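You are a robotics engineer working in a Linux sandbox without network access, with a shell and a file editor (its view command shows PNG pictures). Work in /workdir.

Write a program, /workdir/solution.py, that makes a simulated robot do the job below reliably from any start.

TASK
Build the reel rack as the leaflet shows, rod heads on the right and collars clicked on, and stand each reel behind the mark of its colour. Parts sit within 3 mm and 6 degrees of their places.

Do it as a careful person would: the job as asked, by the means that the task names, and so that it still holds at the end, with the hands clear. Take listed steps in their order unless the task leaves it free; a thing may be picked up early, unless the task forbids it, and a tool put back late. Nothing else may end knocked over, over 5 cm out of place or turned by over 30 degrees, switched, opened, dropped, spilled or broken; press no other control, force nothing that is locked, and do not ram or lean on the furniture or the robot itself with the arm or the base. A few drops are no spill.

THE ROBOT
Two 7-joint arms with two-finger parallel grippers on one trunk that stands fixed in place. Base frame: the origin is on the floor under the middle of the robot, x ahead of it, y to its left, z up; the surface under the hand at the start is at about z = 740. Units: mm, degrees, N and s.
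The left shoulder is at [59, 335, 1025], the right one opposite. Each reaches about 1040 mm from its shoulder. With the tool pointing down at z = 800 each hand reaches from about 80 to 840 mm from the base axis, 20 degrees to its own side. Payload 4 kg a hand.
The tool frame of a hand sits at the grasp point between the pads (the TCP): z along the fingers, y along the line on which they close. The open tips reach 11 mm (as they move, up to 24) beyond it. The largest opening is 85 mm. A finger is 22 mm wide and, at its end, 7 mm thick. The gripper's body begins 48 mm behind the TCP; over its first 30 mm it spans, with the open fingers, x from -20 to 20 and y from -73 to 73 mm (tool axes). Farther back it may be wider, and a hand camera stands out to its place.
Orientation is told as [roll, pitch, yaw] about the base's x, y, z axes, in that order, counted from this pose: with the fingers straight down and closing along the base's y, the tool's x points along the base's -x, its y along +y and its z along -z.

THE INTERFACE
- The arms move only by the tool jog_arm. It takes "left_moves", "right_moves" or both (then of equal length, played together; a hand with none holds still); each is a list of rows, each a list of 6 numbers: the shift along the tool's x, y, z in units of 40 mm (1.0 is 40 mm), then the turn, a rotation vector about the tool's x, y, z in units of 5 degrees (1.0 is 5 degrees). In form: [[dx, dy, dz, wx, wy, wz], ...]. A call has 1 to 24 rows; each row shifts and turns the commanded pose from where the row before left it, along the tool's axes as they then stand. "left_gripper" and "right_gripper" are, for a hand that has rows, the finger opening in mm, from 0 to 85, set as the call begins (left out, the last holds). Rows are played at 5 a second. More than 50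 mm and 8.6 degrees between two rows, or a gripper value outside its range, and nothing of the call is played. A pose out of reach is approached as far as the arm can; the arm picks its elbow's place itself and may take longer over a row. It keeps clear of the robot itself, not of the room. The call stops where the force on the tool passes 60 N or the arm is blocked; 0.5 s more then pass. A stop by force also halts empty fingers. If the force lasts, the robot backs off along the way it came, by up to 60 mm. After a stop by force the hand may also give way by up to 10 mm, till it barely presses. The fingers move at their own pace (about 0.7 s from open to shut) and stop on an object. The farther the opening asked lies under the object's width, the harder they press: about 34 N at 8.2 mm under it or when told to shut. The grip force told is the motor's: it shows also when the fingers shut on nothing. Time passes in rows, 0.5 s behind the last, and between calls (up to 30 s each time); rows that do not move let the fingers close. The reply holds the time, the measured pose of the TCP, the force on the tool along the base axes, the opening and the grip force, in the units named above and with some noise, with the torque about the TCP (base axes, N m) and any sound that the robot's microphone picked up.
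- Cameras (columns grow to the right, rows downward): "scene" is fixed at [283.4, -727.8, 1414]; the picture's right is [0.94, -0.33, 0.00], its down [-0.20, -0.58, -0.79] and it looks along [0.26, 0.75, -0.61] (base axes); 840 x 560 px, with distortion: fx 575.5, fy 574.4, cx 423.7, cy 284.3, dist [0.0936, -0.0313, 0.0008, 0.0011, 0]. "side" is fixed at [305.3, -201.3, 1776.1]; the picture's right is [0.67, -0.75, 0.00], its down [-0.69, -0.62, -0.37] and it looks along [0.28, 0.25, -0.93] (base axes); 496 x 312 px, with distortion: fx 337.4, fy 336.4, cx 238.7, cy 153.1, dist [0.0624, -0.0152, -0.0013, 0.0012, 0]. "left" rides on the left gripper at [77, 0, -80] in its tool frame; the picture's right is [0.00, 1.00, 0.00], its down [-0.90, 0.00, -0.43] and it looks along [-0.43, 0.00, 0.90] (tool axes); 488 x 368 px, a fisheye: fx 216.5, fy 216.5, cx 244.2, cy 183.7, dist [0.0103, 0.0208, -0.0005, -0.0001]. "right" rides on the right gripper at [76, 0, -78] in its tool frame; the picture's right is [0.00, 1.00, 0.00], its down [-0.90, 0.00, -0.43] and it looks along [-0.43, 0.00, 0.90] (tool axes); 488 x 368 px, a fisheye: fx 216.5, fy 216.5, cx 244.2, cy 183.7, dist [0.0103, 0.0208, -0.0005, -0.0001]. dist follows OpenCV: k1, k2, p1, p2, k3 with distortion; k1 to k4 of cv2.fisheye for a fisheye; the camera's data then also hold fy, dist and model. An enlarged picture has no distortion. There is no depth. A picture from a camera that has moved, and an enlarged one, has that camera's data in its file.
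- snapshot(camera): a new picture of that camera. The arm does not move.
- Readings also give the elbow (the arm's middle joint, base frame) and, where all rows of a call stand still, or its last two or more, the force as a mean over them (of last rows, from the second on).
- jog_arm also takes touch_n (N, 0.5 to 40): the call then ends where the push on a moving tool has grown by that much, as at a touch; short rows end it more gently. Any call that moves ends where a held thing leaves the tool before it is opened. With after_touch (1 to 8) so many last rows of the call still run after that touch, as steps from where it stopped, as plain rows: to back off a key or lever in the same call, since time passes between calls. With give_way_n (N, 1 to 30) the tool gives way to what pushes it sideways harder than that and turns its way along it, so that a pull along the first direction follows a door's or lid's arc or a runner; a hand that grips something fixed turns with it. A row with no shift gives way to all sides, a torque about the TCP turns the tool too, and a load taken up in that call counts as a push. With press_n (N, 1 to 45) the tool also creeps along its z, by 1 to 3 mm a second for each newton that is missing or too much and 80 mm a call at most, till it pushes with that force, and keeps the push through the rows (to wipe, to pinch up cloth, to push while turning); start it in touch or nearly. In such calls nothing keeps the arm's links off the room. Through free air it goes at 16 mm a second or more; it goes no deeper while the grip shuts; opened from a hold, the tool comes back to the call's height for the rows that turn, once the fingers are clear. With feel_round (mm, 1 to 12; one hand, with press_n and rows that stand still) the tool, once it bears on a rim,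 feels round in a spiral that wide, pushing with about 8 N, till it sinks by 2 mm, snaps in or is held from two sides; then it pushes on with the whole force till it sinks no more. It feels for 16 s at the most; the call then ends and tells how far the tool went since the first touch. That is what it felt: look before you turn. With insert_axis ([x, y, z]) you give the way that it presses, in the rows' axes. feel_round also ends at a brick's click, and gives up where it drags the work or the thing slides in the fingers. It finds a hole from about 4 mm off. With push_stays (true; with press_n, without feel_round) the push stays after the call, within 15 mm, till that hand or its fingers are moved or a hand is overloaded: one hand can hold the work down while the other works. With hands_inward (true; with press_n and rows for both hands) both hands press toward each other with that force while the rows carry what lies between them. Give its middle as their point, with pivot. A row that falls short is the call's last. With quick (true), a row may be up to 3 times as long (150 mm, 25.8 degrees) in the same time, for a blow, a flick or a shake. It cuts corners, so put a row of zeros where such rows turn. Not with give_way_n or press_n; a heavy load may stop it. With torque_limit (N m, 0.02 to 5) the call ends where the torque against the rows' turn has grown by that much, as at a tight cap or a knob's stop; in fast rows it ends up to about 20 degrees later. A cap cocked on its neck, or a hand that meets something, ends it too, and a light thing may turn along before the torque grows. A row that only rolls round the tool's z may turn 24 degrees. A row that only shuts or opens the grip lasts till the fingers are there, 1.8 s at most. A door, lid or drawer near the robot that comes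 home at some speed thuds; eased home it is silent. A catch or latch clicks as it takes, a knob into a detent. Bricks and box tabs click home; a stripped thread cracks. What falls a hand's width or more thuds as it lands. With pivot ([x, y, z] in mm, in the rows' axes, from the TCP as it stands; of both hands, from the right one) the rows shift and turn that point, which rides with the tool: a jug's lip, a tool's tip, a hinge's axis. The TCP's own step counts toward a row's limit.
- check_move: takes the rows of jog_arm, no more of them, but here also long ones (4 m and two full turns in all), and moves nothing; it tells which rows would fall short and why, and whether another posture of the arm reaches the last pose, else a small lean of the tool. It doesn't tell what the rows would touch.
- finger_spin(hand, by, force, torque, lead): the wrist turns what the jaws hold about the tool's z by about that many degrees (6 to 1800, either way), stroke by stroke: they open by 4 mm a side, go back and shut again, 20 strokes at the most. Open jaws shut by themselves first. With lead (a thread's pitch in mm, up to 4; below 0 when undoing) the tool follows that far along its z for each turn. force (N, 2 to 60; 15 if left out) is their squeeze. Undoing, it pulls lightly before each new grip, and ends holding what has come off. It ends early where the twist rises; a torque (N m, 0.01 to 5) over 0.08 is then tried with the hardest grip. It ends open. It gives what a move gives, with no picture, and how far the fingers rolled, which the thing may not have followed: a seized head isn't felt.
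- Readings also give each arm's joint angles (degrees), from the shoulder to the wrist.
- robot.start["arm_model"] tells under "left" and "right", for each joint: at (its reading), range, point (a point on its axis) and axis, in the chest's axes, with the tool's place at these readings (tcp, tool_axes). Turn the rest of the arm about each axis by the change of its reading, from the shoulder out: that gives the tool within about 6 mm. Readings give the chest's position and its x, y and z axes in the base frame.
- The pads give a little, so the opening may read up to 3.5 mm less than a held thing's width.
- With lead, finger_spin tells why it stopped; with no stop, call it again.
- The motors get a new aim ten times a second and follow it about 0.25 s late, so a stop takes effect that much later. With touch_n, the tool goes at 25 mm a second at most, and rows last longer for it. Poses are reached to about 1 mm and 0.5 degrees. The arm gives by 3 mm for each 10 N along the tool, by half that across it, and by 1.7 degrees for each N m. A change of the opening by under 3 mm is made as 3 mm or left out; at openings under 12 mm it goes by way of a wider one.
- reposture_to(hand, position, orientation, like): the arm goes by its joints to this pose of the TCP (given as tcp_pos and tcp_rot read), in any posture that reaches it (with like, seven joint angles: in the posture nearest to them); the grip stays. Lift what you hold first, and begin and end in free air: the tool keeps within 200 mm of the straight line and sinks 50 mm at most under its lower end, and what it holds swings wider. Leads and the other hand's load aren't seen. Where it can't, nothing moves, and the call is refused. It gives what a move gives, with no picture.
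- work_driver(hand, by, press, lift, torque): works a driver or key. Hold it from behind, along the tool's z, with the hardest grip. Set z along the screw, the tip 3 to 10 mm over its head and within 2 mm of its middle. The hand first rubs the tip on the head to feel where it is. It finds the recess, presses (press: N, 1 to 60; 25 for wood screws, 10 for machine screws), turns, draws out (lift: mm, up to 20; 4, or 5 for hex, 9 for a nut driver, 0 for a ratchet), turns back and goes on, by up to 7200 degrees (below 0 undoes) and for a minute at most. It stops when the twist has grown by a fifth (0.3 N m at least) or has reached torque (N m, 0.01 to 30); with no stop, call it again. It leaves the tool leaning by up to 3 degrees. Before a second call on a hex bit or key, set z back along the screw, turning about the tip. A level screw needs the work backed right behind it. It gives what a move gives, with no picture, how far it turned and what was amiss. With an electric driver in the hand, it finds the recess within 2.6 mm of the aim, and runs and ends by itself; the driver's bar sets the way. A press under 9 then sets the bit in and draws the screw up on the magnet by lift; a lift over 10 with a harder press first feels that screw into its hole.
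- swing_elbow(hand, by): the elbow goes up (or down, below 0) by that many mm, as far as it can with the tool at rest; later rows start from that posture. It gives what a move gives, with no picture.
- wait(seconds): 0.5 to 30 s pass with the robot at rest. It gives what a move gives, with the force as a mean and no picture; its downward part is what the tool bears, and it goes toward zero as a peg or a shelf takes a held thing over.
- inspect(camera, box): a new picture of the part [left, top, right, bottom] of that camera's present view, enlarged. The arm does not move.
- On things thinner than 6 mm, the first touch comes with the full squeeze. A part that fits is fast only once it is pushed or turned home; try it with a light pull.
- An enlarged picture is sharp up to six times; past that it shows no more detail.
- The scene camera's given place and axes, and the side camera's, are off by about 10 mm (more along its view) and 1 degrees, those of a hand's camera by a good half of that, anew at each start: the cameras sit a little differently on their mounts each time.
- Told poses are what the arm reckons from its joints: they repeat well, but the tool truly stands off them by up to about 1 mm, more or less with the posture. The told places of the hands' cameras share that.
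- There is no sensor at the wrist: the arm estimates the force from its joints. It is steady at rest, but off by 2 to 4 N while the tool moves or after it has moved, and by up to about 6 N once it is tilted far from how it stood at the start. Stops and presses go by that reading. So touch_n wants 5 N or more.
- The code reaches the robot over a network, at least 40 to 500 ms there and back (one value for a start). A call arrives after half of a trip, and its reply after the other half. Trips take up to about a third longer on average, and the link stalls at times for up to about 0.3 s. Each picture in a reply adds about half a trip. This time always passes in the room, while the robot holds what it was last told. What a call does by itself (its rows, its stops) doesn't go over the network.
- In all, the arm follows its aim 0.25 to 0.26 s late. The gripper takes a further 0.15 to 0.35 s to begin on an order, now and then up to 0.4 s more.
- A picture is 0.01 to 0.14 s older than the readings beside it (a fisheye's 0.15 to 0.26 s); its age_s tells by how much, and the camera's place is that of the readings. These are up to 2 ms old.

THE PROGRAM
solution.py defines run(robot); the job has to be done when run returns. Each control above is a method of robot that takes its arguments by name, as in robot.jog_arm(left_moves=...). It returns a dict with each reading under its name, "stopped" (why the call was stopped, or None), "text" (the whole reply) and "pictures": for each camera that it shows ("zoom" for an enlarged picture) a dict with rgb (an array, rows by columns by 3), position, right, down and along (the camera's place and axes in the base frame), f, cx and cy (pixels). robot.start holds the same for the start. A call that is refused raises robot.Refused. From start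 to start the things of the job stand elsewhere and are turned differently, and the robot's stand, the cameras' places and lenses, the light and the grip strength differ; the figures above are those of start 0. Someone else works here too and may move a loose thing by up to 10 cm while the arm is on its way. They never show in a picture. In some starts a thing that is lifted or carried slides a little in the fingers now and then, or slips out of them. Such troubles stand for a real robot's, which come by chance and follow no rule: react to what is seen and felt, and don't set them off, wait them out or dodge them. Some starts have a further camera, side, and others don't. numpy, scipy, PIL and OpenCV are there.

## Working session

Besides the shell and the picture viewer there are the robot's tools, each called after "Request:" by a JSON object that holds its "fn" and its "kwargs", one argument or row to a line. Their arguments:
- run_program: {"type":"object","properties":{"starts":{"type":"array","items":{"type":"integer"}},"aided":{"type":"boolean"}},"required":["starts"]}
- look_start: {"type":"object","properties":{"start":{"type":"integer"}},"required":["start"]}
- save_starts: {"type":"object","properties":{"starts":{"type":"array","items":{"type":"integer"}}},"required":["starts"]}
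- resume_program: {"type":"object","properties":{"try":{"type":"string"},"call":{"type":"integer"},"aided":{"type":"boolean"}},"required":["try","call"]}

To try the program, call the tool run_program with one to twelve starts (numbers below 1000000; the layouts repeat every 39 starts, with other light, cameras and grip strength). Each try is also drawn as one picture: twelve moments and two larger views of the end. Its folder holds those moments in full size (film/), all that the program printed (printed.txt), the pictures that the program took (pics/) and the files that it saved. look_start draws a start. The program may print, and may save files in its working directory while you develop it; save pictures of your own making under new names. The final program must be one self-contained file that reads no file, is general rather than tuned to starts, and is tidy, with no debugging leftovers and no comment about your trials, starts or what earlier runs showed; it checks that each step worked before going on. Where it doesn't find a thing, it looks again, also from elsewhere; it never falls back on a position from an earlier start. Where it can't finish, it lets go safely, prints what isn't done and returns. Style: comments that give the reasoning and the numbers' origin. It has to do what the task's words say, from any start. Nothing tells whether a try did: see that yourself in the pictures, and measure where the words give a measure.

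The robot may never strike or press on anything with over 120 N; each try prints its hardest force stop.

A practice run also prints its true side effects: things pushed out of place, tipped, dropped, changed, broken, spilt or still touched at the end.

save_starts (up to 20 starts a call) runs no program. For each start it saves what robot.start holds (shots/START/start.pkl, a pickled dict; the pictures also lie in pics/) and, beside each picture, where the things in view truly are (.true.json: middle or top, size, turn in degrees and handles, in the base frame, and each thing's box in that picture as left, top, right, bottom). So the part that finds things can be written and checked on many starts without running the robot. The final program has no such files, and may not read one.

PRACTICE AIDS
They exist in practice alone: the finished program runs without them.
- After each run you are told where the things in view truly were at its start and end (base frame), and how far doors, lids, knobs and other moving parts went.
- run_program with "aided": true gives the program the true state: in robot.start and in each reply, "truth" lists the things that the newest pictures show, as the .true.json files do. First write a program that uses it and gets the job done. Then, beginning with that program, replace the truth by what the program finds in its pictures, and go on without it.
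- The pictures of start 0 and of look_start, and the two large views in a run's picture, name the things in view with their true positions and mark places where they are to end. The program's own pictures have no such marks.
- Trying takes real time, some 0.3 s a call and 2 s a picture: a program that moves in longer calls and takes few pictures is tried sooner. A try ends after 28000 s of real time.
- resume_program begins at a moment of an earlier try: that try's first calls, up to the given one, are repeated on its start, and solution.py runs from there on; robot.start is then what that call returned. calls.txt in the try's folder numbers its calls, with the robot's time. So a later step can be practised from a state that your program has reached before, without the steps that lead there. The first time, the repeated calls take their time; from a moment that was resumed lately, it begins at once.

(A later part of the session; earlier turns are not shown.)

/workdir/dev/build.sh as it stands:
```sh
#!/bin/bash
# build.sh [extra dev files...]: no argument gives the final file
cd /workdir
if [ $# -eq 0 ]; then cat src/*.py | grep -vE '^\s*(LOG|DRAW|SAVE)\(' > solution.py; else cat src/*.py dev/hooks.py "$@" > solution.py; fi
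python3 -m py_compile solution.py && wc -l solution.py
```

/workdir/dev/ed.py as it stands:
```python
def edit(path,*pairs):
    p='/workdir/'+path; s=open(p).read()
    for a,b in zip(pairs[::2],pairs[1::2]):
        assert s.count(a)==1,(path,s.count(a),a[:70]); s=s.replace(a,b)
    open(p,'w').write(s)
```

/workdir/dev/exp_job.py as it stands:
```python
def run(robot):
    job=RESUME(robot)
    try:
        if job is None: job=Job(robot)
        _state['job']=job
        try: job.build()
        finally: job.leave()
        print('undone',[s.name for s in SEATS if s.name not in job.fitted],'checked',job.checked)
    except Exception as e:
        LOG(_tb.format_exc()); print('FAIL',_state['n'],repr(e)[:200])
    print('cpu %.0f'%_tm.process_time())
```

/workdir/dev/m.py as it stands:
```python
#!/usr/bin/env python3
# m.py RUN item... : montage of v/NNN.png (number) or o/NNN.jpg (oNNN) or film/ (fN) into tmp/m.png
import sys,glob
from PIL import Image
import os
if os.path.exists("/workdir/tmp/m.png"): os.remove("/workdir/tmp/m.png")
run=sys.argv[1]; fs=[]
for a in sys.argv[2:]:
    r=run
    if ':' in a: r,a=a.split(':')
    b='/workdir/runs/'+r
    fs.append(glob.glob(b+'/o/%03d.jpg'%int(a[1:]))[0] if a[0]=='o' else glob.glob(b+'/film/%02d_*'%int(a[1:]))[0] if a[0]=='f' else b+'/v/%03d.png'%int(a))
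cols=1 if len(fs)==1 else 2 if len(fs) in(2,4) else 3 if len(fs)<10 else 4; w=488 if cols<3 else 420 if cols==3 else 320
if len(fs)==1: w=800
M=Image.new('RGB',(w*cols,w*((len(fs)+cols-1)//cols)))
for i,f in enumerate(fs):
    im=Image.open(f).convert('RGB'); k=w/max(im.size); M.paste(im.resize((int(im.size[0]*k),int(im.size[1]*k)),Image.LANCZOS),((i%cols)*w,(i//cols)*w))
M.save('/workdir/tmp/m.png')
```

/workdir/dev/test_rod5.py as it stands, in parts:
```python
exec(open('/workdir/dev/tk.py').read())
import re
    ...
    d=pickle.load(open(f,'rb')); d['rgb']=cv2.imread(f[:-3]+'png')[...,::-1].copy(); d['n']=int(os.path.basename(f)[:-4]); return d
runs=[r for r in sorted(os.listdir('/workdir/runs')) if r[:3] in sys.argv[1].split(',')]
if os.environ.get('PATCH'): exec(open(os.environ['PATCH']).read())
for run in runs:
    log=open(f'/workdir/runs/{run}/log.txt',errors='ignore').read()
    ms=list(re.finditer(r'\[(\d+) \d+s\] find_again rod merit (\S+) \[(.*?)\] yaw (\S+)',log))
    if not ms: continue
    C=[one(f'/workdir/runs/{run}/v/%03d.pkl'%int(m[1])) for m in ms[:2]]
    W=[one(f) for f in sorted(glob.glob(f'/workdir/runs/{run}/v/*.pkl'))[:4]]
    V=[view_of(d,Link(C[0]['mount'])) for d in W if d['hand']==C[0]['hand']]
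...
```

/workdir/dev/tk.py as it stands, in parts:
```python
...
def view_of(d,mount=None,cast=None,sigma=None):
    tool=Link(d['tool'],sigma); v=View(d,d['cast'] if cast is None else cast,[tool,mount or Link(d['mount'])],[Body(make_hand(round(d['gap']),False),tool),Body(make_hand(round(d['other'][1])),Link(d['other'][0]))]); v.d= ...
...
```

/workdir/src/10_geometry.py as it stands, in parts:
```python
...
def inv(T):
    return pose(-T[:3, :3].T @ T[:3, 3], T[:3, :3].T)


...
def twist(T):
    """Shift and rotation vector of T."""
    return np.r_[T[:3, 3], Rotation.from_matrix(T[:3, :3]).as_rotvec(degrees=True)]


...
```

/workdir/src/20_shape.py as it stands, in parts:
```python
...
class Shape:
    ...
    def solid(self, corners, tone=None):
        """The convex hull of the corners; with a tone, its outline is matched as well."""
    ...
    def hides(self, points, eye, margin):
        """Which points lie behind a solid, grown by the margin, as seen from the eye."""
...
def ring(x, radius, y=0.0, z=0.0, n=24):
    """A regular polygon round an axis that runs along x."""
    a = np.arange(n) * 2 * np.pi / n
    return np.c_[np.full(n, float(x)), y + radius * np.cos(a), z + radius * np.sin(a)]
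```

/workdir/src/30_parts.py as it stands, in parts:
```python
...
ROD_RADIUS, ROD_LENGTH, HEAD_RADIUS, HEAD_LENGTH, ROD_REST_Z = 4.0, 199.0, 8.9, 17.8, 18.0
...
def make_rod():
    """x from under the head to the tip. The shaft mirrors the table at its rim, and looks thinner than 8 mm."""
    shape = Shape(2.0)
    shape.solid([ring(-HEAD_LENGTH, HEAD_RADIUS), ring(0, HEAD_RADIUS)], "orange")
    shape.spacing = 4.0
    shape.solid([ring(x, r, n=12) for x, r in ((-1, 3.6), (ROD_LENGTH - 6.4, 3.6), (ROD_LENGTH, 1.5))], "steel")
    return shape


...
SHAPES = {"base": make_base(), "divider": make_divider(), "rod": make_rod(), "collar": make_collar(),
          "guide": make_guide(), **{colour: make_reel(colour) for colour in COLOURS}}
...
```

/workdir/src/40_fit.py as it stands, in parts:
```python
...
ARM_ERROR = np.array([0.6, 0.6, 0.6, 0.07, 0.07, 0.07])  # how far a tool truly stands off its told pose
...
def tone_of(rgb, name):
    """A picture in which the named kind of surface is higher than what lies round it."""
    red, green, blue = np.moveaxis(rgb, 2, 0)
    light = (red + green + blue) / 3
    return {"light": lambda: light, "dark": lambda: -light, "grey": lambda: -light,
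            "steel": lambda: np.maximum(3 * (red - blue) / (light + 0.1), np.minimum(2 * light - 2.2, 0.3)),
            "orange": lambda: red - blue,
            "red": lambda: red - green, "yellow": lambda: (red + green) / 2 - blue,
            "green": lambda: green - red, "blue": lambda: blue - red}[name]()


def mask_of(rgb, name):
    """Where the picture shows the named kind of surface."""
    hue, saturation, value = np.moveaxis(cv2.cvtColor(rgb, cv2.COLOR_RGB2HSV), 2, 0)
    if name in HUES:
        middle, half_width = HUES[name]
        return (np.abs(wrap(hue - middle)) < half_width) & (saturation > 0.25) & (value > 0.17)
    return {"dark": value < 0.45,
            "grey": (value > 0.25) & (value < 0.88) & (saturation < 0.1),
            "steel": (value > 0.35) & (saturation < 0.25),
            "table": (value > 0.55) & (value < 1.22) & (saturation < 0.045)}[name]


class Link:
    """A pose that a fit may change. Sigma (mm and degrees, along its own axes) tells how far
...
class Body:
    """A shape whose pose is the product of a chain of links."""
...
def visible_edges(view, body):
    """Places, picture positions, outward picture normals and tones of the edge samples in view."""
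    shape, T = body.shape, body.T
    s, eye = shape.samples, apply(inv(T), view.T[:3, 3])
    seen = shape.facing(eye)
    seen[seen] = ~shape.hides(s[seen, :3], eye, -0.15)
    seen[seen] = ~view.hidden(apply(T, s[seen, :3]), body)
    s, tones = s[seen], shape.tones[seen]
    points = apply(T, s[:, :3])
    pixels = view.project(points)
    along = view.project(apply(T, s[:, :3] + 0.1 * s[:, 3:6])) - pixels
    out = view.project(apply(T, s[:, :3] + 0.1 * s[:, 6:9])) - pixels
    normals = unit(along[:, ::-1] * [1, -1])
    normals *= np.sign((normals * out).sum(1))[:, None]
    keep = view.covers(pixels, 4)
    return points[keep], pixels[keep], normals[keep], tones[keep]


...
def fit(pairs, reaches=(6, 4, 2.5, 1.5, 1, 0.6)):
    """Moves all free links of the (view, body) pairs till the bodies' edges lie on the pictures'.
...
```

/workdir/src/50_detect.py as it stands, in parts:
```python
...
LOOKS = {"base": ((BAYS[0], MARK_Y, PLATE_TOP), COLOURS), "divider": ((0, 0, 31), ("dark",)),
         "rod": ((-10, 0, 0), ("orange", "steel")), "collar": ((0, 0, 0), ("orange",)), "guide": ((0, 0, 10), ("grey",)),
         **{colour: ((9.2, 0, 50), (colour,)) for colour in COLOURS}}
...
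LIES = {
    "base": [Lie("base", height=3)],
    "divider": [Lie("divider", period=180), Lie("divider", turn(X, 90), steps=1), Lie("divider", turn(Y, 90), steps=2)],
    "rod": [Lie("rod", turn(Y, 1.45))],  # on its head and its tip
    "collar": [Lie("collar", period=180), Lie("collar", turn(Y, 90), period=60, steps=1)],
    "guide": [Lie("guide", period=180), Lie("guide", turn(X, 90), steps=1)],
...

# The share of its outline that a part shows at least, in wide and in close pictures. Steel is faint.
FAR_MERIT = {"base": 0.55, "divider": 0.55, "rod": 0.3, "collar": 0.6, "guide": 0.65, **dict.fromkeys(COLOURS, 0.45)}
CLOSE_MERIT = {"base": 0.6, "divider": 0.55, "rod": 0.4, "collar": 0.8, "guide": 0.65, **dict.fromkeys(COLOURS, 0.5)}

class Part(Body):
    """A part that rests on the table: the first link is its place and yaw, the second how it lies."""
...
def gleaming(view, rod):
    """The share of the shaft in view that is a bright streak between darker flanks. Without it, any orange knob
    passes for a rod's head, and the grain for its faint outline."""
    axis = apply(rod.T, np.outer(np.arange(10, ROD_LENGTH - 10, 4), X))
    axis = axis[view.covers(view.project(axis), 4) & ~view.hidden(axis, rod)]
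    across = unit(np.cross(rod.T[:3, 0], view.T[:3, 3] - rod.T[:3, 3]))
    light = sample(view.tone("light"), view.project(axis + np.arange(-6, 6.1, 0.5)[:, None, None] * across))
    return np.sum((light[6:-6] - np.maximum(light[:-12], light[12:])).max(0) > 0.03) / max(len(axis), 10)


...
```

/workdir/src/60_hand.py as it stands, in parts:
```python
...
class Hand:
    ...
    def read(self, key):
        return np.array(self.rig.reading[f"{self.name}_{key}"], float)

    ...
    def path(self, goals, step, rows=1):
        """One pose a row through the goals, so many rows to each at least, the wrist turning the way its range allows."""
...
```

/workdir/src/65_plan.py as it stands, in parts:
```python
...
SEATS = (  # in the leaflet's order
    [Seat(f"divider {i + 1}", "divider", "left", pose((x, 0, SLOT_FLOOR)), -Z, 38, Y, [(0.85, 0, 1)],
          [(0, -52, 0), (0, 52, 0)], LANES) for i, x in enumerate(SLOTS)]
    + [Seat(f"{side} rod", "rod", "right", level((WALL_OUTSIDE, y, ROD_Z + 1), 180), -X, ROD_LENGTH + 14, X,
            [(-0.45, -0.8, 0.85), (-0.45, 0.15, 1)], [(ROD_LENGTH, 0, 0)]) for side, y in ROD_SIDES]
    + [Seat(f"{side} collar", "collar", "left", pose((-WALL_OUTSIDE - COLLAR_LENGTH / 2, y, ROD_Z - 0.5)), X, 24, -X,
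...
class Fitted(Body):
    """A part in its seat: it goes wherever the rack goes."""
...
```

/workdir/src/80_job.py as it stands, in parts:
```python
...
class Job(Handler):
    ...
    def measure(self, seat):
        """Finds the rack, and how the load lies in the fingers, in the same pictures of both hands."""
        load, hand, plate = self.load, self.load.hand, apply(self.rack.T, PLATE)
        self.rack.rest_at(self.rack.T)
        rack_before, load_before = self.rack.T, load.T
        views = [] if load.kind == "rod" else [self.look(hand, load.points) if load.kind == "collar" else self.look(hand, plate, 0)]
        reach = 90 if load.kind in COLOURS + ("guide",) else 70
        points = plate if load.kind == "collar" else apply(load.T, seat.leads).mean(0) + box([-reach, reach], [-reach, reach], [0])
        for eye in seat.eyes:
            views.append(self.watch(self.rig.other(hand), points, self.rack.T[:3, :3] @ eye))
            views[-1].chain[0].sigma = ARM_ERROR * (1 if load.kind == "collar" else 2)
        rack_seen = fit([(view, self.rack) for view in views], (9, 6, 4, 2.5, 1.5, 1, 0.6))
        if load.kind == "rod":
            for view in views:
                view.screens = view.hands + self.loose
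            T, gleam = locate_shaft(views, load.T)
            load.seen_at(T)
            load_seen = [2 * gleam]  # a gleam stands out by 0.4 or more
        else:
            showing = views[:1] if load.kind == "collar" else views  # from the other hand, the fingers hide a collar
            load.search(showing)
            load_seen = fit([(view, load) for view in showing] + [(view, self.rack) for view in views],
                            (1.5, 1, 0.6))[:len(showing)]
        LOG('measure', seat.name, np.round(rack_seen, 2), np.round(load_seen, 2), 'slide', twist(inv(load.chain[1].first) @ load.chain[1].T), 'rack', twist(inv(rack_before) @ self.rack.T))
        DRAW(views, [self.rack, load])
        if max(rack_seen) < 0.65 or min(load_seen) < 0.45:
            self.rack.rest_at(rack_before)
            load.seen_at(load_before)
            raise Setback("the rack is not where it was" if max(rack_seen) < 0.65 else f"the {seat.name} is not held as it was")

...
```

```bash
cd /workdir && cat > dev/p1.py <<'E'
from ed import edit
edit('src/30_parts.py','''    """x from under the head to the tip. The shaft mirrors the table at its rim, and looks thinner than 8 mm."""''',
'''    """x from under the head to the tip. The shaft mirrors the table at its rim and has hardly an outline;
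    what shows is its gleam, the image of the ceiling, half a radius above its axis."""''',
'''    shape.solid([ring(x, r, n=12) for x, r in ((-1, 3.6), (ROD_LENGTH - 6.4, 3.6), (ROD_LENGTH, 1.5))], "steel")
''','''    shape.solid([ring(x, r, n=12) for x, r in ((-1, ROD_RADIUS), (ROD_LENGTH - 6.4, ROD_RADIUS), (ROD_LENGTH, 1.5))])
    shape.solid([ring(x, 1.2, z=ROD_RADIUS / 2, n=12) for x in (4, ROD_LENGTH - 6)], "gleam")
''')
edit('src/40_fit.py','''"grey": lambda: -light,
            "steel": lambda: np.maximum(3 * (red - blue) / (light + 0.1), np.minimum(2 * light - 2.2, 0.3)),
            "orange": lambda: red - blue,
            "red": lambda: red - green, "yellow"''','''"grey": lambda: -light, "gleam": lambda: 2 * light,
            "orange": lambda: red - blue, "red": lambda: red - green, "yellow"''',
'''            "steel": (value''','''            "gleam": (value''',
'''    seen[seen] = ~shape.hides(s[seen, :3], eye, -0.15)
''','''    seen[seen] = ~shape.hides(s[seen, :3], eye, -0.15) | (shape.tones[seen] == "gleam")
''')
edit('src/50_detect.py','("orange", "steel")','("orange", "gleam")')
E
cd dev && python3 p1.py && python3 test_rod5.py 015,017 > ../tmp/a.txt & cd /workdir/dev; sleep 2; python3 test_rod5.py 013,016 > ../tmp/b.txt; wait; cat ../tmp/a.txt ../tmp/b.txt
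cat > t1.py <<'E'
exec(open('/workdir/dev/tk.py').read())
import re
def LOG(*a): pass
def one(f):
    d=pickle.load(open(f,'rb')); d['rgb']=cv2.imread(f[:-3]+'png')[...,::-1].copy(); d['n']=int(os.path.basename(f)[:-4]); return d
for run in [r for r in sorted(os.listdir('/workdir/runs')) if r[:3] in ('016','017')]:
    log=open(f'/workdir/runs/{run}/log.txt',errors='ignore').read(); s=run
    fs=sorted(glob.glob(f'/workdir/runs/{run}/v/*.pkl'))
    for m in list(re.finditer(r'\[(\d+) \d+s\] sits (\w+ rod) \[(.*?)\]',log))[:4]:
        i=fs.index(f'/workdir/runs/{run}/v/%03d.pkl'%int(m[1])); D=[one(f) for f in fs[i-1:i+1]]; D=[d for d in D if d['tag']==D[-1]['tag']]
        seat=[x for x in SEATS if x.name==m[2]][0]; rack=Part(LIES['base'][0],D[-1]['rack']); V=[view_of(d) for d in D]
        others=[Fitted(x,rack) for x in SEATS if x.name in D[-1]['fitted'] and x is not seat]
        for v in V: v.screens=v.hands+[rack]+others
        for v in V[1:]: v.chain[0].sigma=2*ARM_ERROR
        fit([(v,rack) for v in V])
        for v in V: v.chain[0].sigma=None
        b=Body(SHAPES['rod'],Link(rack.T),Link(seat.T,[2]*6)); a=fit([(v,b) for v in V])
        s+=' | %s was[%s] %s'%(np.round(a,2),m[3],twist(inv(seat.T)@b.chain[1].T)[[0,1,2,4,5]].round(1))
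    print(s)
E
python3 t1.py
```

```text
015_start10  wide 0.96/2 0.96/2 0.02/330 | close  0.64 (was 0.76) dyaw -0.1/-0.1 head [-0. -0.]  0.00 (was 0.38) dyaw 142.1/0.0 head [  49.  -987.9]
015_start11  wide 0.93/1 0.92/1 0.10/393 0.08/255 | close  0.47 (was 0.78) dyaw 0.3/-0.0 head [ 0.1 -0. ]  0.47 (was 0.75) dyaw -0.3/-0.1 head [ 0. -0.]
015_start12  wide 0.93/0 0.88/1 0.05/277 | close  0.50 (was 0.75) dyaw 0.5/0.1 head [-0.  -0.1]  0.59 (was 0.78) dyaw -0.3/-0.1 head [-0.1 -0. ]
015_start7   wide 0.77/2 0.74/2 | close  0.67 (was 0.70) dyaw 0.6/0.4 head [ 0. -0.]  0.52 (was 0.78) dyaw -0.1/-0.0 head [ 0. -0.]
015_start8   wide 0.94/2 0.94/3 0.01/224 | close  0.50 (was 0.77) dyaw 0.2/-0.2 head [-0.1  0. ]  0.54 (was 0.78) dyaw -0.3/-0.3 head [-0. -0.]
015_start9   wide 0.90/2 0.83/2 0.04/210 | close  0.61 (was 0.75) dyaw 0.3/-0.1 head [-0.1  0. ]  0.52 (was 0.83) dyaw -0.1/-0.1 head [0.1 0. ]
017_start14  wide 0.95/1 0.94/1 0.05/239 0.00/218 | close  0.59 (was 0.63) dyaw 0.4/-0.0 head [-0.1 -0. ]  0.55 (was 0.60) dyaw 0.0/-0.1 head [ 0. -0.]
017_start15  wide 0.94/3 0.90/3 0.00/229 | close  0.45 (was 0.61) dyaw 0.2/-0.1 head [ 0. -0.]  0.41 (was 0.59) dyaw 0.0/-0.2 head [0.1 0. ]
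017_start16  wide 0.94/4 0.93/4 0.05/153 0.01/290 | close  0.66 (was 0.59) dyaw -0.6/-0.3 head [-0.  -0.1]  0.48 (was 0.56) dyaw -0.1/-0.5 head [0.1 0. ]
017_start17  wide 0.95/4 0.93/3 0.11/326 | close  0.64 (was 0.65) dyaw -0.4/-0.1 head [-0.1 -0.1]  0.70 (was 0.58) dyaw 0.2/-0.3 head [0.1 0. ]
017_start18  wide 0.84/4 0.80/2 0.18/164 | close  0.53 (was 0.48) dyaw 0.1/0.2 head [-0.1 -0.1]
017_start19  wide 0.76/2 0.69/4 0.19/132 0.15/225 | close  0.56 (was 0.65) dyaw 0.6/0.4 head [-0.1 -0.1]  0.45 (was 0.67) dyaw -0.1/-0.3 head [ 0. -0.]
013_start2   wide 0.94/1 0.94/1 0.03/248 0.01/245 | close  0.68 (was 0.83) dyaw 0.4/0.0 head [-0. -0.]  0.70 (was 0.86) dyaw -0.3/-0.2 head [ 0. -0.]
013_start3   wide 0.93/2 0.92/3 0.02/337 | close  0.55 (was 0.78) dyaw 0.0/0.2 head [ 0. -0.]  0.52 (was 0.74) dyaw 0.1/-0.4 head [ 0. -0.]
013_start4   wide 0.93/1 0.92/2 0.04/205 | close  0.64 (was 0.74) dyaw -0.5/-0.2 head [-0. -0.]  0.61 (was 0.70) dyaw 0.6/0.2 head [-0. -0.]
013_start5   wide 0.91/2 0.79/2 0.23/247 0.02/283 | close  0.52 (was 0.76) dyaw 0.3/-0.0 head [ 0. -0.]  0.53 (was 0.77) dyaw -0.2/-0.2 head [0.1 0. ]
013_start6   wide 0.95/1 0.94/2 0.03/240 0.00/342 | close  0.59 (was 0.75) dyaw 0.4/0.2 head [-0.1  0. ]  0.50 (was 0.81) dyaw -0.2/-0.2 head [ 0.1 -0. ]
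016_start0   wide 0.91/1 0.91/2 0.06/353 | close  0.60 (was 0.57) dyaw -0.0/0.4 head [-0. -0.]  0.76 (was 0.60) dyaw 0.1/-0.3 head [-0.1 -0. ]
016_start12  wide 0.93/1 0.91/1 0.01/302 | close  0.52 (was 0.71) dyaw 0.3/0.1 head [-0.1  0. ]  0.61 (was 0.69) dyaw -0.3/-0.0 head [-0. -0.]
016_start13  wide 0.94/2 0.92/2 0.29/196 0.07/226 | close  0.88 (was 0.80) dyaw 0.1/-0.1 head [-0. -0.]  0.74 (was 0.67) dyaw 0.2/-0.3 head [-0.1 -0.1]
016_start3   wide 0.93/2 0.92/1 | close  0.49 (was 0.52) dyaw 0.5/0.1 head [-0.1 -0. ]  0.60 (was 0.70) dyaw -1.3/-1.7 head [ 0.1 -0. ]
016_start7   wide 0.77/2 0.73/2 | close  0.63 (was 0.60) dyaw 0.5/0.3 head [-0.1 -0.1]  0.47 (was 0.60) dyaw -0.1/-0.2 head [ 0.1 -0. ]
016_start9   wide 0.92/2 0.85/2 0.00/191 | close  0.61 (was 0.63) dyaw 0.3/-0.1 head [-0. -0.]  0.54 (was 0.68) dyaw -0.1/-0.2 head [ 0.1 -0. ]
016_start0 | [1.] was[1.] [-0.5  0.  -0.2  0.5 -0. ] | [1.] was[0.96] [-0.6  0.   0.3  0.4  0.2] | [0. 1.] was[1.] [-0.2  0.3 -0.2  0.2 -0.2] | [0.5 1. ] was[1.] [-0.  -0.  -0.9  0.2  0. ]
016_start12 | [1.] was[0.96] [-0.3 -0.2 -0.4  0.  -0.1] | [1.] was[1.] [-0.4  0.   0.1  0.1 -0.1] | [0. 1.] was[1.] [-0.8  0.2 -0.6 -0.1 -0. ] | [0.5 1. ] was[1.] [ 0.   0.1 -1.   0.2 -0. ]
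016_start13 | [1.] was[0.97] [-0.5 -0.1  0.4  0.3  0.3] | [0.96] was[0.89] [-0.4  0.2  0.4  0.2 -0.4] | [0.7  0.97] was[0.57 0.86] [-0.1 -0.3 -0.9  1.4 -0.6] | [0.73 0.93] was[0.62 0.72] [ 0.  -0.  -1.2  1.2 -0.3]
016_start3 | [0.96] was[0.96] [-0.4 -0.1  0.3  0.1  0.1] | [0.92] was[0.92] [-0.4 -0.1  0.2  0.1 -0.3] | [0. 1.] was[1.] [-0.4  0.6 -0.3  0.2 -0.3] | [0.58 1.  ] was[1.] [-0.8  0.1 -1.1  0.3  0.1]
016_start7 | [1.] was[0.87] [-0.4 -0.2  0.   0.1  0.2] | [1.] was[0.92] [-0.5 -0.1  0.3  0.1 -0.5] | [0.75 1.  ] was[0.89] [-0.2  0.5 -0.5  0.2 -0.4] | [0.86 0.96] was[0.75 0.67] [ 0.   0.1 -1.1  0.2 -0.1]
016_start9 | [1.] was[1.] [-0.4 -0.1 -0.1  0.2  0. ] | [1.] was[1.] [-0.4 -0.2 -0.4  0.2 -0.5] | [0.64 1.  ] was[0.43 0.86] [ 0.   0.3 -0.6  0.1 -0.2] | [0.97 1.  ] was[0.64 0.73] [ 0.2 -0.1 -1.4  2.2 -0.7]
017_start14 | [1.] was[0.92] [-0.6 -0.1  0.7  0.2  0.2] | [0.96] was[1.] [-0.5  0.1  0.3  0.3 -0.1] | [0.75 0.94] was[0.89] [-0.9 -0.3 -0.8  0.4  0. ] | [0.83 0.85] was[0.55 0.73] [ 0.1 -0.2 -1.2  2.9 -0.6]
017_start15 | [0.96] was[0.96] [-0.5 -0.   0.7  0.2  0.1] | [0.96] was[0.96] [-0.3 -0.  -0.1  0.1 -0.1] | [0. 1.] was[1.] [-0.   0.1 -0.4  0.2  0.1] | [0.42 1.  ] was[1.] [ 0.1 -0.  -1.2  0.1 -0. ]
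017_start16 | [0.95] was[0.96] [-0.2 -0.3 -0.1  0.1  0.4] | [0.92] was[0.88] [-0.3  0.1  0.4  0.2  0.3] | [0. 1.] was[1.] [-0.1  0.1 -0.6  0.2  0.1] | [0.5 1. ] was[1.] [ 0.1  0.  -1.2  0.2  0.1]
017_start17 | [0.95] was[0.96] [-0.3 -0.3 -0.   0.1  0.1] | [0.97] was[1.] [-0.9 -0.1  0.5  0.2 -0.8] | [0. 1.] was[1.] [-0.4  0.1 -0.1  0.2 -0.3] | [0.58 1.  ] was[1.] [-0.5  0.2 -1.2  0.2 -0. ]
017_start18 | [1.] was[0.96] [-0.2 -0.2 -0.4  0.2  0.1] | [0.75 1.  ] was[0.7  0.89] [-0.  -0.3 -1.   1.7 -0.7] | [0.8  0.97] was[0.67 0.86] [-0.  -0.3 -1.   1.3 -0.6] | [0.9 1. ] was[0.74 0.83] [-0.1 -0.2 -0.8  1.3 -0.6]
017_start19 | [0.95] was[0.96] [-0.5  0.   0.5  0.1  0.1] | [0.91] was[0.87] [-0.3  0.   0.3  0.1  0.2] | [0. 1.] was[1.] [-0.6  0.4 -0.4  0.3 -0.1] | [0.58 1.  ] was[1.] [-0.9  0.3 -1.3  0.2 -0.1]
```

```bash
cd /workdir && ls runs/017_start15/o | tr '\n' ' ' | cut -c1-300; python3 dev/m.py 017_start15 o186 o190 o250 o251; grep -ah "\] measure" runs/01[567]*/log.txt | sed -E 's/^\[[0-9]+ [0-9]+s\] measure //; s/slide.*//' | awk '{k=$1; if ($1!="divider") k=$2; print k, $0}' | python3 -c "
import sys,re,collections
D=collections.defaultdict(list)
for l in sys.stdin:
    a=re.findall(r'\[(.*?)\]',l); D[l.split()[0]].append([[float(x) for x in b.split()] for b in a])
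for k,v in D.items(): print(k,len(v),'rack max',sorted(max(x[0]) for x in v)[:4],'load min',sorted(min(x[1]) for x in v)[:8],'load max',sorted(max(x[1]) for x in v)[:5])
"
```

```text
024.jpg 038.jpg 042.jpg 052.jpg 054.jpg 065.jpg 066.jpg 068.jpg 079.jpg 081.jpg 089.jpg 090.jpg 092.jpg 103.jpg 105.jpg 116.jpg 117.jpg 119.jpg 130.jpg 132.jpg 143.jpg 144.jpg 147.jpg 165.jpg 168.jpg 172.jpg 175.jpg 177.jpg 188.jpg 190.jpg 215.jpg 218.jpg 221.jpg 224.jpg 226.jpg 237.jpg 239.jpg 250.
divider 96 rack max [0.94, 0.95, 0.96, 0.96] load min [0.44, 0.6, 0.6, 0.65, 0.67, 0.67, 0.68, 0.69] load max [0.9, 0.9, 0.91, 0.91, 0.91]
rod 34 rack max [0.99, 0.99, 0.99, 0.99] load min [0.81, 0.89, 0.96, 1.02, 1.11, 1.12, 1.17, 1.17] load max [0.81, 0.89, 0.96, 1.02, 1.11]
collar 34 rack max [0.81, 0.89, 0.89, 0.93] load min [0.53, 0.74, 0.78, 0.88, 0.91, 0.98, 0.98, 1.0] load max [0.53, 0.74, 0.78, 0.88, 0.91]
guide 13 rack max [0.91, 0.92, 0.92, 0.92] load min [0.8, 0.88, 0.88, 0.88, 0.89, 0.9, 0.91, 0.91] load max [0.91, 0.91, 0.92, 0.92, 0.93]
reel 55 rack max [0.97, 0.98, 1.0, 1.0] load min [0.86, 0.86, 0.9, 0.92, 0.92, 0.92, 0.93, 0.93] load max [0.97, 0.98, 0.98, 0.98, 0.99]Traceback (most recent call last):
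  File "/workdir/dev/m.py", line 12, in <module>
    fs.append(glob.glob(b+'/o/%03d.jpg'%int(a[1:]))[0] if a[0]=='o' else glob.glob(b+'/film/%02d_*'%int(a[1:]))[0] if a[0]=='f' else b+'/v/%03d.png'%int(a))
              ~~~~~~~~~~~~~~~~~~~~~~~~~~~~~~~~~~~~~^^^
IndexError: list index out of range
```

View /workdir/tmp/m.png

```text
The path /workdir/tmp/m.png does not exist. Please provide a valid path.
```

```bash
cd /workdir && python3 dev/m.py 017_start15 o188 o190 o250 o251
```

```text
(no output)
```

View /workdir/tmp/m.png

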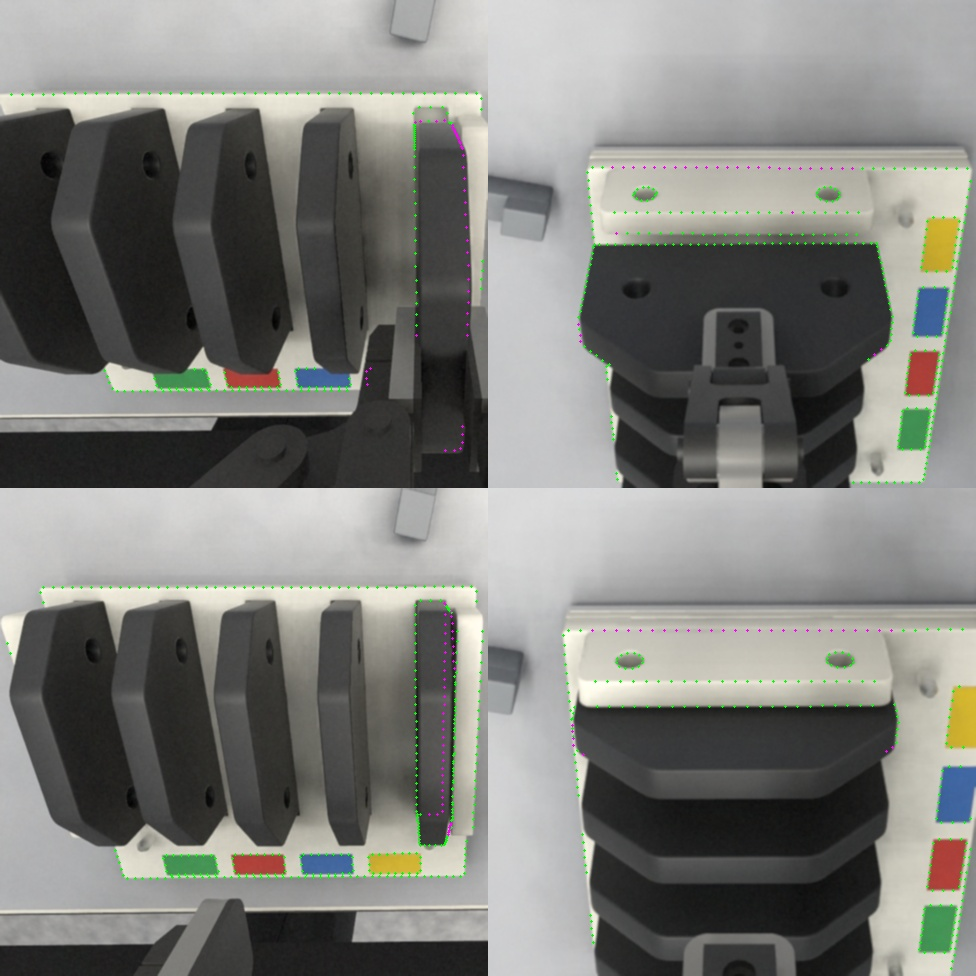

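```bash
cd /workdir && cat > dev/p1.py <<'E'
from ed import edit
edit('src/80_job.py','''        if max(rack_seen) < 0.65 or min(load_seen) < 0.45:''','''        if max(rack_seen) < 0.65 or max(load_seen) < 0.5 or min(load_seen) < 0.25:  # a black edge may be lost in shadow''')
edit('src/50_detect.py','''FAR_MERIT = {"base": 0.55, "divider": 0.55, "rod": 0.3,''','''FAR_MERIT = {"base": 0.55, "divider": 0.55, "rod": 0.4,''',
'''"divider": 0.55, "rod": 0.4, "collar": 0.8''','''"divider": 0.55, "rod": 0.28, "collar": 0.8''',
'''in wide and in close pictures. Steel is faint.''','''in wide and in close pictures. A rod's gleam is faint.''',
'''    """The share of the shaft in view that is a bright streak between darker flanks. Without it, any orange knob
    passes for a rod's head, and the grain for its faint outline."""''','''    """The share of the shaft in view that is a bright streak between darker flanks. Without it, any orange knob
    passes for a rod's head, and the grain or a white edge for its gleam."""''')
E
cd dev && python3 p1.py && cd .. && dev/build.sh dev/exp_job.py
```

```text
2023 solution.py
```

Request:
{"fn": "run_program", "kwargs": {
  "starts": [18,20,21,22,23,24,25],
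  "aided": true
}}

```text
start 18: the program ran to its end; ended at 1507 s after 601 calls; force stops 0; side effects: none; picture: runs/018_start18/film.png
truly, at the start (base frame, mm): reel rack base middle [486.0, -137.0, 763.0], turned -45.0 degrees; black divider middle [562.0, 322.0, 771.0], turned -79.0 degrees; black divider middle [447.0, 165.0, 771.0], turned -99.0 degrees; black divider middle [569.0, 214.0, 771.0], turned -93.0 degrees; black divider middle [478.0, 42.0, 771.0], turned -101.0 degrees; black divider middle [544.0, 111.0, 771.0], turned -109.0 degrees; steel rod middle [704.0, -292.0, 758.0], turned 7.0 degrees; steel rod middle [753.0, -283.0, 758.0], turned 7.0 degrees; grey tape guide middle [657.0, -1.0, 750.0], turned 99.0 degrees; blue reel middle [729.0, 291.0, 793.0], turned 46.0 degrees; yellow reel middle [738.0, 241.0, 793.0], turned 46.0 degrees; red reel middle [746.0, 191.0, 793.0], turned 46.0 degrees; green reel middle [755.0, 141.0, 793.0], turned 46.0 degrees; orange collar middle [698.0, -122.0, 749.0], turned 75.0 degrees; orange collar middle [709.0, -44.0, 749.0], turned 72.0 degrees; blue servo middle [557.0, 387.0, 757.0], turned -93.0 degrees
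truly, at the end (base frame, mm): reel rack base middle [405.0, -230.0, 763.0], turned -90.0 degrees; black divider middle [421.0, -304.0, 781.0], turned -90.0 degrees; black divider middle [421.0, -231.0, 781.0], turned -90.0 degrees; black divider middle [421.0, -267.0, 781.0], turned -90.0 degrees; black divider middle [421.0, -157.0, 781.0], turned -90.0 degrees; black divider middle [421.0, -193.0, 781.0], turned -90.0 degrees; steel rod middle [455.0, -233.0, 773.0], turned 0.0 degrees; steel rod middle [387.0, -233.0, 773.0], turned 0.0 degrees; grey tape guide middle [355.0, -230.0, 768.0], turned -90.0 degrees; blue reel middle [729.0, 291.0, 793.0], turned -81.0 degrees; yellow reel middle [738.0, 241.0, 793.0], turned -81.0 degrees; red reel middle [421.0, -212.0, 816.0], turned 180.0 degrees; green reel middle [421.0, -176.0, 816.0], turned -178.0 degrees; orange collar middle [456.0, -128.0, 773.0], turned 0.0 degrees; orange collar middle [387.0, -128.0, 773.0], turned 0.0 degrees; blue servo middle [560.0, 443.0, 757.0], turned -81.0 degrees
divider 4: the divider 4 can't go in as it is held
back collar: the collar has moved
blue reel: there is no good grasp on the blue
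blue reel: there is no good grasp on the blue
blue reel: there is no good grasp on the blue
blue reel: there is no good grasp on the blue
blue reel: there is no good grasp on the blue
blue reel: there is no good grasp on the blue
blue reel: there is no good grasp on the blue
undone ['blue reel', 'yellow reel'] checked False
cpu 335

start 20: the program ran to its end; ended at 1028 s after 507 calls; force stops 0; side effects: none; picture: runs/018_start20/film.png
truly, at the start (base frame, mm): reel rack base middle [483.0, -31.0, 763.0], turned 92.0 degrees; black divider middle [504.0, 368.0, 771.0], turned -63.0 degrees; black divider middle [547.0, 305.0, 771.0], turned -87.0 degrees; black divider middle [438.0, 242.0, 771.0], turned -86.0 degrees; black divider middle [428.0, 103.0, 771.0], turned -78.0 degrees; black divider middle [472.0, 152.0, 771.0], turned -103.0 degrees; steel rod middle [549.0, -260.0, 758.0], turned -33.0 degrees; steel rod middle [592.0, -286.0, 758.0], turned -33.0 degrees; grey tape guide middle [673.0, 11.0, 750.0], turned -103.0 degrees; blue reel middle [679.0, 299.0, 793.0], turned 53.0 degrees; yellow reel middle [693.0, 251.0, 793.0], turned 53.0 degrees; red reel middle [708.0, 202.0, 793.0], turned 53.0 degrees; green reel middle [722.0, 154.0, 793.0], turned 53.0 degrees; orange collar middle [743.0, -42.0, 749.0], turned 90.0 degrees; orange collar middle [612.0, -64.0, 749.0], turned 91.0 degrees; rod rest middle [570.0, -274.0, 750.0], turned -121.0 degrees
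truly, at the end (base frame, mm): reel rack base middle [396.0, -101.0, 763.0], turned -90.0 degrees; black divider middle [414.0, -174.0, 781.0], turned -90.0 degrees; black divider middle [413.0, -138.0, 781.0], turned -90.0 degrees; black divider middle [413.0, -100.0, 781.0], turned -90.0 degrees; black divider middle [412.0, -27.0, 781.0], turned -90.0 degrees; black divider middle [413.0, -64.0, 781.0], turned -90.0 degrees; steel rod middle [447.0, -104.0, 773.0], turned -180.0 degrees; steel rod middle [379.0, -104.0, 773.0], turned 0.0 degrees; grey tape guide middle [347.0, -101.0, 768.0], turned 90.0 degrees; blue reel middle [413.0, -120.0, 816.0], turned -1.0 degrees; yellow reel middle [413.0, -156.0, 816.0], turned -11.0 degrees; red reel middle [413.0, -83.0, 816.0], turned 6.0 degrees; green reel middle [413.0, -46.0, 816.0], turned 1.0 degrees; orange collar middle [378.0, 1.0, 773.0], turned 0.0 degrees; orange collar middle [446.0, 1.0, 773.0], turned -180.0 degrees; blue servo middle [507.0, 437.0, 757.0], turned -93.0 degrees
divider 2: stopped in row 22 (left hand): the held thing left the tool; the commanded pose is now the measured one
divider 5: stopped in row 24 (left hand): the held thing left the tool; the commanded pose is now the measured one
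undone [] checked True
cpu 113

start 21: the program ran to its end; ended at 880 s after 479 calls; force stops 0; side effects: none; picture: runs/018_start21/film.png
truly, at the start (base frame, mm): reel rack base middle [478.0, -44.0, 763.0], turned 44.0 degrees; black divider middle [407.0, 341.0, 771.0], turned -72.0 degrees; black divider middle [535.0, 335.0, 771.0], turned -119.0 degrees; black divider middle [403.0, 168.0, 771.0], turned -108.0 degrees; black divider middle [502.0, 240.0, 771.0], turned -75.0 degrees; black divider middle [523.0, 111.0, 771.0], turned -80.0 degrees; steel rod middle [664.0, -296.0, 758.0], turned 23.0 degrees; steel rod middle [709.0, -275.0, 758.0], turned 23.0 degrees; grey tape guide middle [772.0, 107.0, 750.0], turned -92.0 degrees; blue reel middle [672.0, 337.0, 793.0], turned 34.0 degrees; yellow reel middle [670.0, 287.0, 793.0], turned 34.0 degrees; red reel middle [668.0, 236.0, 793.0], turned 34.0 degrees; green reel middle [666.0, 186.0, 793.0], turned 34.0 degrees; orange collar middle [629.0, -23.0, 749.0], turned 97.0 degrees; orange collar middle [687.0, 53.0, 749.0], turned 48.0 degrees; rod rest middle [687.0, -286.0, 750.0], turned -64.0 degrees
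truly, at the end (base frame, mm): reel rack base middle [404.0, -99.0, 763.0], turned -90.0 degrees; black divider middle [421.0, -173.0, 781.0], turned -90.0 degrees; black divider middle [421.0, -136.0, 781.0], turned -90.0 degrees; black divider middle [421.0, -62.0, 781.0], turned -90.0 degrees; black divider middle [421.0, -99.0, 781.0], turned -90.0 degrees; black divider middle [421.0, -26.0, 781.0], turned -90.0 degrees; steel rod middle [387.0, -102.0, 773.0], turned 180.0 degrees; steel rod middle [455.0, -102.0, 773.0], turned 0.0 degrees; grey tape guide middle [355.0, -100.0, 768.0], turned 90.0 degrees; blue reel middle [421.0, -117.0, 816.0], turned -2.0 degrees; yellow reel middle [421.0, -154.0, 816.0], turned 4.0 degrees; red reel middle [421.0, -81.0, 816.0], turned 0.0 degrees; green reel middle [421.0, -44.0, 816.0], turned 180.0 degrees; orange collar middle [455.0, 3.0, 773.0], turned 180.0 degrees; orange collar middle [387.0, 3.0, 773.0], turned 1.0 degrees; blue servo middle [507.0, 437.0, 757.0], turned -93.0 degrees
divider 4: stopped in row 20 (left hand): the held thing left the tool; the commanded pose is now the measured one
undone [] checked True
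cpu 79

start 22: the program ran to its end; ended at 820 s after 470 calls; force stops 0; side effects: none; picture: runs/018_start22/film.png
truly, at the start (base frame, mm): reel rack base middle [532.0, 10.0, 763.0], turned 166.0 degrees; black divider middle [571.0, 370.0, 771.0], turned -72.0 degrees; black divider middle [529.0, 291.0, 771.0], turned -76.0 degrees; black divider middle [484.0, 241.0, 771.0], turned -98.0 degrees; black divider middle [511.0, 200.0, 771.0], turned -95.0 degrees; black divider middle [571.0, 139.0, 771.0], turned -102.0 degrees; steel rod middle [580.0, -282.0, 758.0], turned 24.0 degrees; steel rod middle [625.0, -260.0, 758.0], turned 24.0 degrees; grey tape guide middle [740.0, -228.0, 750.0], turned 83.0 degrees; blue reel middle [701.0, 337.0, 793.0], turned 35.0 degrees; yellow reel middle [700.0, 286.0, 793.0], turned 35.0 degrees; red reel middle [698.0, 235.0, 793.0], turned 35.0 degrees; green reel middle [697.0, 185.0, 793.0], turned 35.0 degrees; orange collar middle [675.0, 98.0, 749.0], turned 104.0 degrees; orange collar middle [737.0, 80.0, 749.0], turned 45.0 degrees; blue servo middle [507.0, 437.0, 757.0], turned -93.0 degrees
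truly, at the end (base frame, mm): reel rack base middle [404.0, -101.0, 763.0], turned -89.0 degrees; black divider middle [421.0, -174.0, 781.0], turned -89.0 degrees; black divider middle [421.0, -138.0, 781.0], turned -89.0 degrees; black divider middle [420.0, -100.0, 781.0], turned -89.0 degrees; black divider middle [420.0, -64.0, 781.0], turned -90.0 degrees; black divider middle [419.0, -27.0, 781.0], turned -90.0 degrees; steel rod middle [386.0, -104.0, 773.0], turned 0.0 degrees; steel rod middle [454.0, -104.0, 773.0], turned -179.0 degrees; grey tape guide middle [354.0, -101.0, 768.0], turned -90.0 degrees; blue reel middle [420.0, -119.0, 816.0], turned -179.0 degrees; yellow reel middle [421.0, -156.0, 816.0], turned -135.0 degrees; red reel middle [420.0, -81.0, 816.0], turned 146.0 degrees; green reel middle [420.0, -44.0, 816.0], turned -180.0 degrees; orange collar middle [453.0, 1.0, 773.0], turned -180.0 degrees; orange collar middle [385.0, 1.0, 773.0], turned 1.0 degrees; blue servo middle [507.0, 437.0, 757.0], turned -93.0 degrees
undone [] checked True
cpu 47

start 23: the program ran to its end; ended at 327 s after 194 calls; force stops 0; side effects: none; picture: runs/018_start23/film.png
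truly, at the start (base frame, mm): reel rack base middle [497.0, -9.0, 763.0], turned 151.0 degrees; black divider middle [491.0, 458.0, 771.0], turned -66.0 degrees; black divider middle [473.0, 383.0, 771.0], turned -92.0 degrees; black divider middle [461.0, 335.0, 771.0], turned -90.0 degrees; black divider middle [535.0, 195.0, 771.0], turned -84.0 degrees; black divider middle [533.0, 266.0, 771.0], turned -88.0 degrees; steel rod middle [675.0, -193.0, 758.0], turned -22.0 degrees; steel rod middle [722.0, -210.0, 758.0], turned -22.0 degrees; grey tape guide middle [672.0, 52.0, 750.0], turned 99.0 degrees; blue reel middle [709.0, 370.0, 793.0], turned 38.0 degrees; yellow reel middle [711.0, 320.0, 793.0], turned 38.0 degrees; red reel middle [713.0, 269.0, 793.0], turned 38.0 degrees; green reel middle [715.0, 218.0, 793.0], turned 38.0 degrees; orange collar middle [605.0, 147.0, 749.0], turned 74.0 degrees; orange collar middle [759.0, 32.0, 749.0], turned 67.0 degrees; rod rest middle [699.0, -202.0, 750.0], turned -110.0 degrees
truly, at the end (base frame, mm): reel rack base middle [497.0, -9.0, 763.0], turned 151.0 degrees; black divider middle [491.0, 458.0, 771.0], turned -66.0 degrees; black divider middle [473.0, 383.0, 771.0], turned -92.0 degrees; black divider middle [461.0, 335.0, 771.0], turned -90.0 degrees; black divider middle [535.0, 195.0, 771.0], turned -84.0 degrees; black divider middle [533.0, 266.0, 771.0], turned -88.0 degrees; steel rod middle [675.0, -193.0, 758.0], turned -22.0 degrees; steel rod middle [722.0, -210.0, 758.0], turned -22.0 degrees; grey tape guide middle [672.0, 52.0, 750.0], turned 99.0 degrees; blue reel middle [709.0, 370.0, 793.0], turned 38.0 degrees; yellow reel middle [711.0, 320.0, 793.0], turned 38.0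 degrees; red reel middle [713.0, 269.0, 793.0], turned 38.0 degrees; green reel middle [715.0, 218.0, 793.0], turned 38.0 degrees; orange collar middle [605.0, 147.0, 749.0], turned 74.0 degrees; orange collar middle [759.0, 32.0, 749.0], turned 67.0 degrees; blue servo middle [507.0, 537.0, 757.0], turned -93.0 degrees
finding the parts: the left hand fell 38 mm and 51 degrees short
finding the parts: the left hand fell 15 mm and 2 degrees short
finding the parts: the left hand fell 45 mm and 58 degrees short
finding the parts: the left hand fell 46 mm and 62 degrees short
finding the parts: the left hand fell 14 mm and 2 degrees short
finding the parts: the left hand fell 41 mm and 55 degrees short
finding the parts: the left hand fell 41 mm and 58 degrees short
undone ['divider 1', 'divider 2', 'divider 3', 'divider 4', 'divider 5', 'back rod', 'front rod', 'back collar', 'front collar', 'tape guide', 'green reel', 'red reel', 'blue reel', 'yellow reel'] checked False
cpu 44

start 24: the program ran to its end; ended at 1004 s after 471 calls; force stops 0; side effects: none; picture: runs/018_start24/film.png
truly, at the start (base frame, mm): reel rack base middle [555.0, -255.0, 763.0], turned 3.0 degrees; black divider middle [596.0, 326.0, 771.0], turned -107.0 degrees; black divider middle [497.0, 271.0, 771.0], turned -100.0 degrees; black divider middle [451.0, 119.0, 771.0], turned -97.0 degrees; black divider middle [564.0, 186.0, 771.0], turned -80.0 degrees; black divider middle [581.0, 59.0, 771.0], turned -58.0 degrees; steel rod middle [735.0, -274.0, 758.0], turned 1.0 degrees; steel rod middle [785.0, -271.0, 758.0], turned 1.0 degrees; grey tape guide middle [568.0, -75.0, 750.0], turned -1.0 degrees; blue reel middle [733.0, 254.0, 793.0], turned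 41.0 degrees; yellow reel middle [738.0, 204.0, 793.0], turned 41.0 degrees; red reel middle [742.0, 153.0, 793.0], turned 41.0 degrees; green reel middle [746.0, 103.0, 793.0], turned 41.0 degrees; orange collar middle [740.0, -94.0, 749.0], turned 50.0 degrees; orange collar middle [785.0, -91.0, 749.0], turned 61.0 degrees; rod rest middle [760.0, -273.0, 750.0], turned -87.0 degrees
truly, at the end (base frame, mm): reel rack base middle [395.0, -101.0, 763.0], turned -90.0 degrees; black divider middle [412.0, -175.0, 781.0], turned -90.0 degrees; black divider middle [412.0, -138.0, 781.0], turned -90.0 degrees; black divider middle [412.0, -65.0, 781.0], turned -90.0 degrees; black divider middle [412.0, -101.0, 781.0], turned -90.0 degrees; black divider middle [412.0, -28.0, 781.0], turned -90.0 degrees; steel rod middle [446.0, -104.0, 773.0], turned 0.0 degrees; steel rod middle [378.0, -104.0, 773.0], turned 0.0 degrees; grey tape guide middle [345.0, -101.0, 768.0], turned -90.0 degrees; blue reel middle [412.0, -119.0, 816.0], turned -4.0 degrees; yellow reel middle [412.0, -155.0, 816.0], turned -177.0 degrees; red reel middle [412.0, -82.0, 816.0], turned -180.0 degrees; green reel middle [411.0, -45.0, 816.0], turned -180.0 degrees; orange collar middle [445.0, 1.0, 773.0], turned 1.0 degrees; orange collar middle [377.0, 1.0, 773.0], turned 1.0 degrees; blue servo middle [560.0, 443.0, 757.0], turned -81.0 degrees
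placing the base: the base has moved
undone [] checked True
cpu 63

start 25: the program ran to its end; ended at 943 s after 456 calls; force stops 0; side effects: none; picture: runs/018_start25/film.png
truly, at the start (base frame, mm): reel rack base middle [488.0, -31.0, 763.0], turned 169.0 degrees; black divider middle [532.0, 408.0, 771.0], turned -109.0 degrees; black divider middle [578.0, 335.0, 771.0], turned -77.0 degrees; black divider middle [473.0, 164.0, 771.0], turned -82.0 degrees; black divider middle [662.0, 138.0, 771.0], turned -89.0 degrees; black divider middle [526.0, 244.0, 771.0], turned -67.0 degrees; steel rod middle [723.0, -214.0, 758.0], turned -15.0 degrees; steel rod middle [772.0, -225.0, 758.0], turned -15.0 degrees; grey tape guide middle [714.0, -35.0, 750.0], turned -23.0 degrees; blue reel middle [764.0, 396.0, 793.0], turned 27.0 degrees; yellow reel middle [756.0, 346.0, 793.0], turned 27.0 degrees; red reel middle [748.0, 296.0, 793.0], turned 27.0 degrees; green reel middle [740.0, 246.0, 793.0], turned 27.0 degrees; orange collar middle [716.0, 82.0, 749.0], turned 98.0 degrees; orange collar middle [750.0, 39.0, 749.0], turned 86.0 degrees; blue servo middle [557.0, 487.0, 757.0], turned -93.0 degrees
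truly, at the end (base frame, mm): reel rack base middle [402.0, -100.0, 763.0], turned -90.0 degrees; black divider middle [418.0, -174.0, 781.0], turned -91.0 degrees; black divider middle [418.0, -137.0, 781.0], turned -90.0 degrees; black divider middle [418.0, -26.0, 781.0], turned -90.0 degrees; black divider middle [418.0, -63.0, 781.0], turned -91.0 degrees; black divider middle [418.0, -101.0, 781.0], turned -90.0 degrees; steel rod middle [452.0, -104.0, 773.0], turned 180.0 degrees; steel rod middle [384.0, -104.0, 773.0], turned 180.0 degrees; grey tape guide middle [352.0, -99.0, 768.0], turned -91.0 degrees; blue reel middle [418.0, -118.0, 816.0], turned 179.0 degrees; yellow reel middle [418.0, -155.0, 816.0], turned 178.0 degrees; red reel middle [418.0, -81.0, 816.0], turned 180.0 degrees; green reel middle [419.0, -44.0, 816.0], turned -179.0 degrees; orange collar middle [385.0, 2.0, 773.0], turned 179.0 degrees; orange collar middle [453.0, 1.0, 773.0], turned 179.0 degrees; blue servo middle [557.0, 487.0, 757.0], turned -93.0 degrees
undone [] checked True
cpu 43
```

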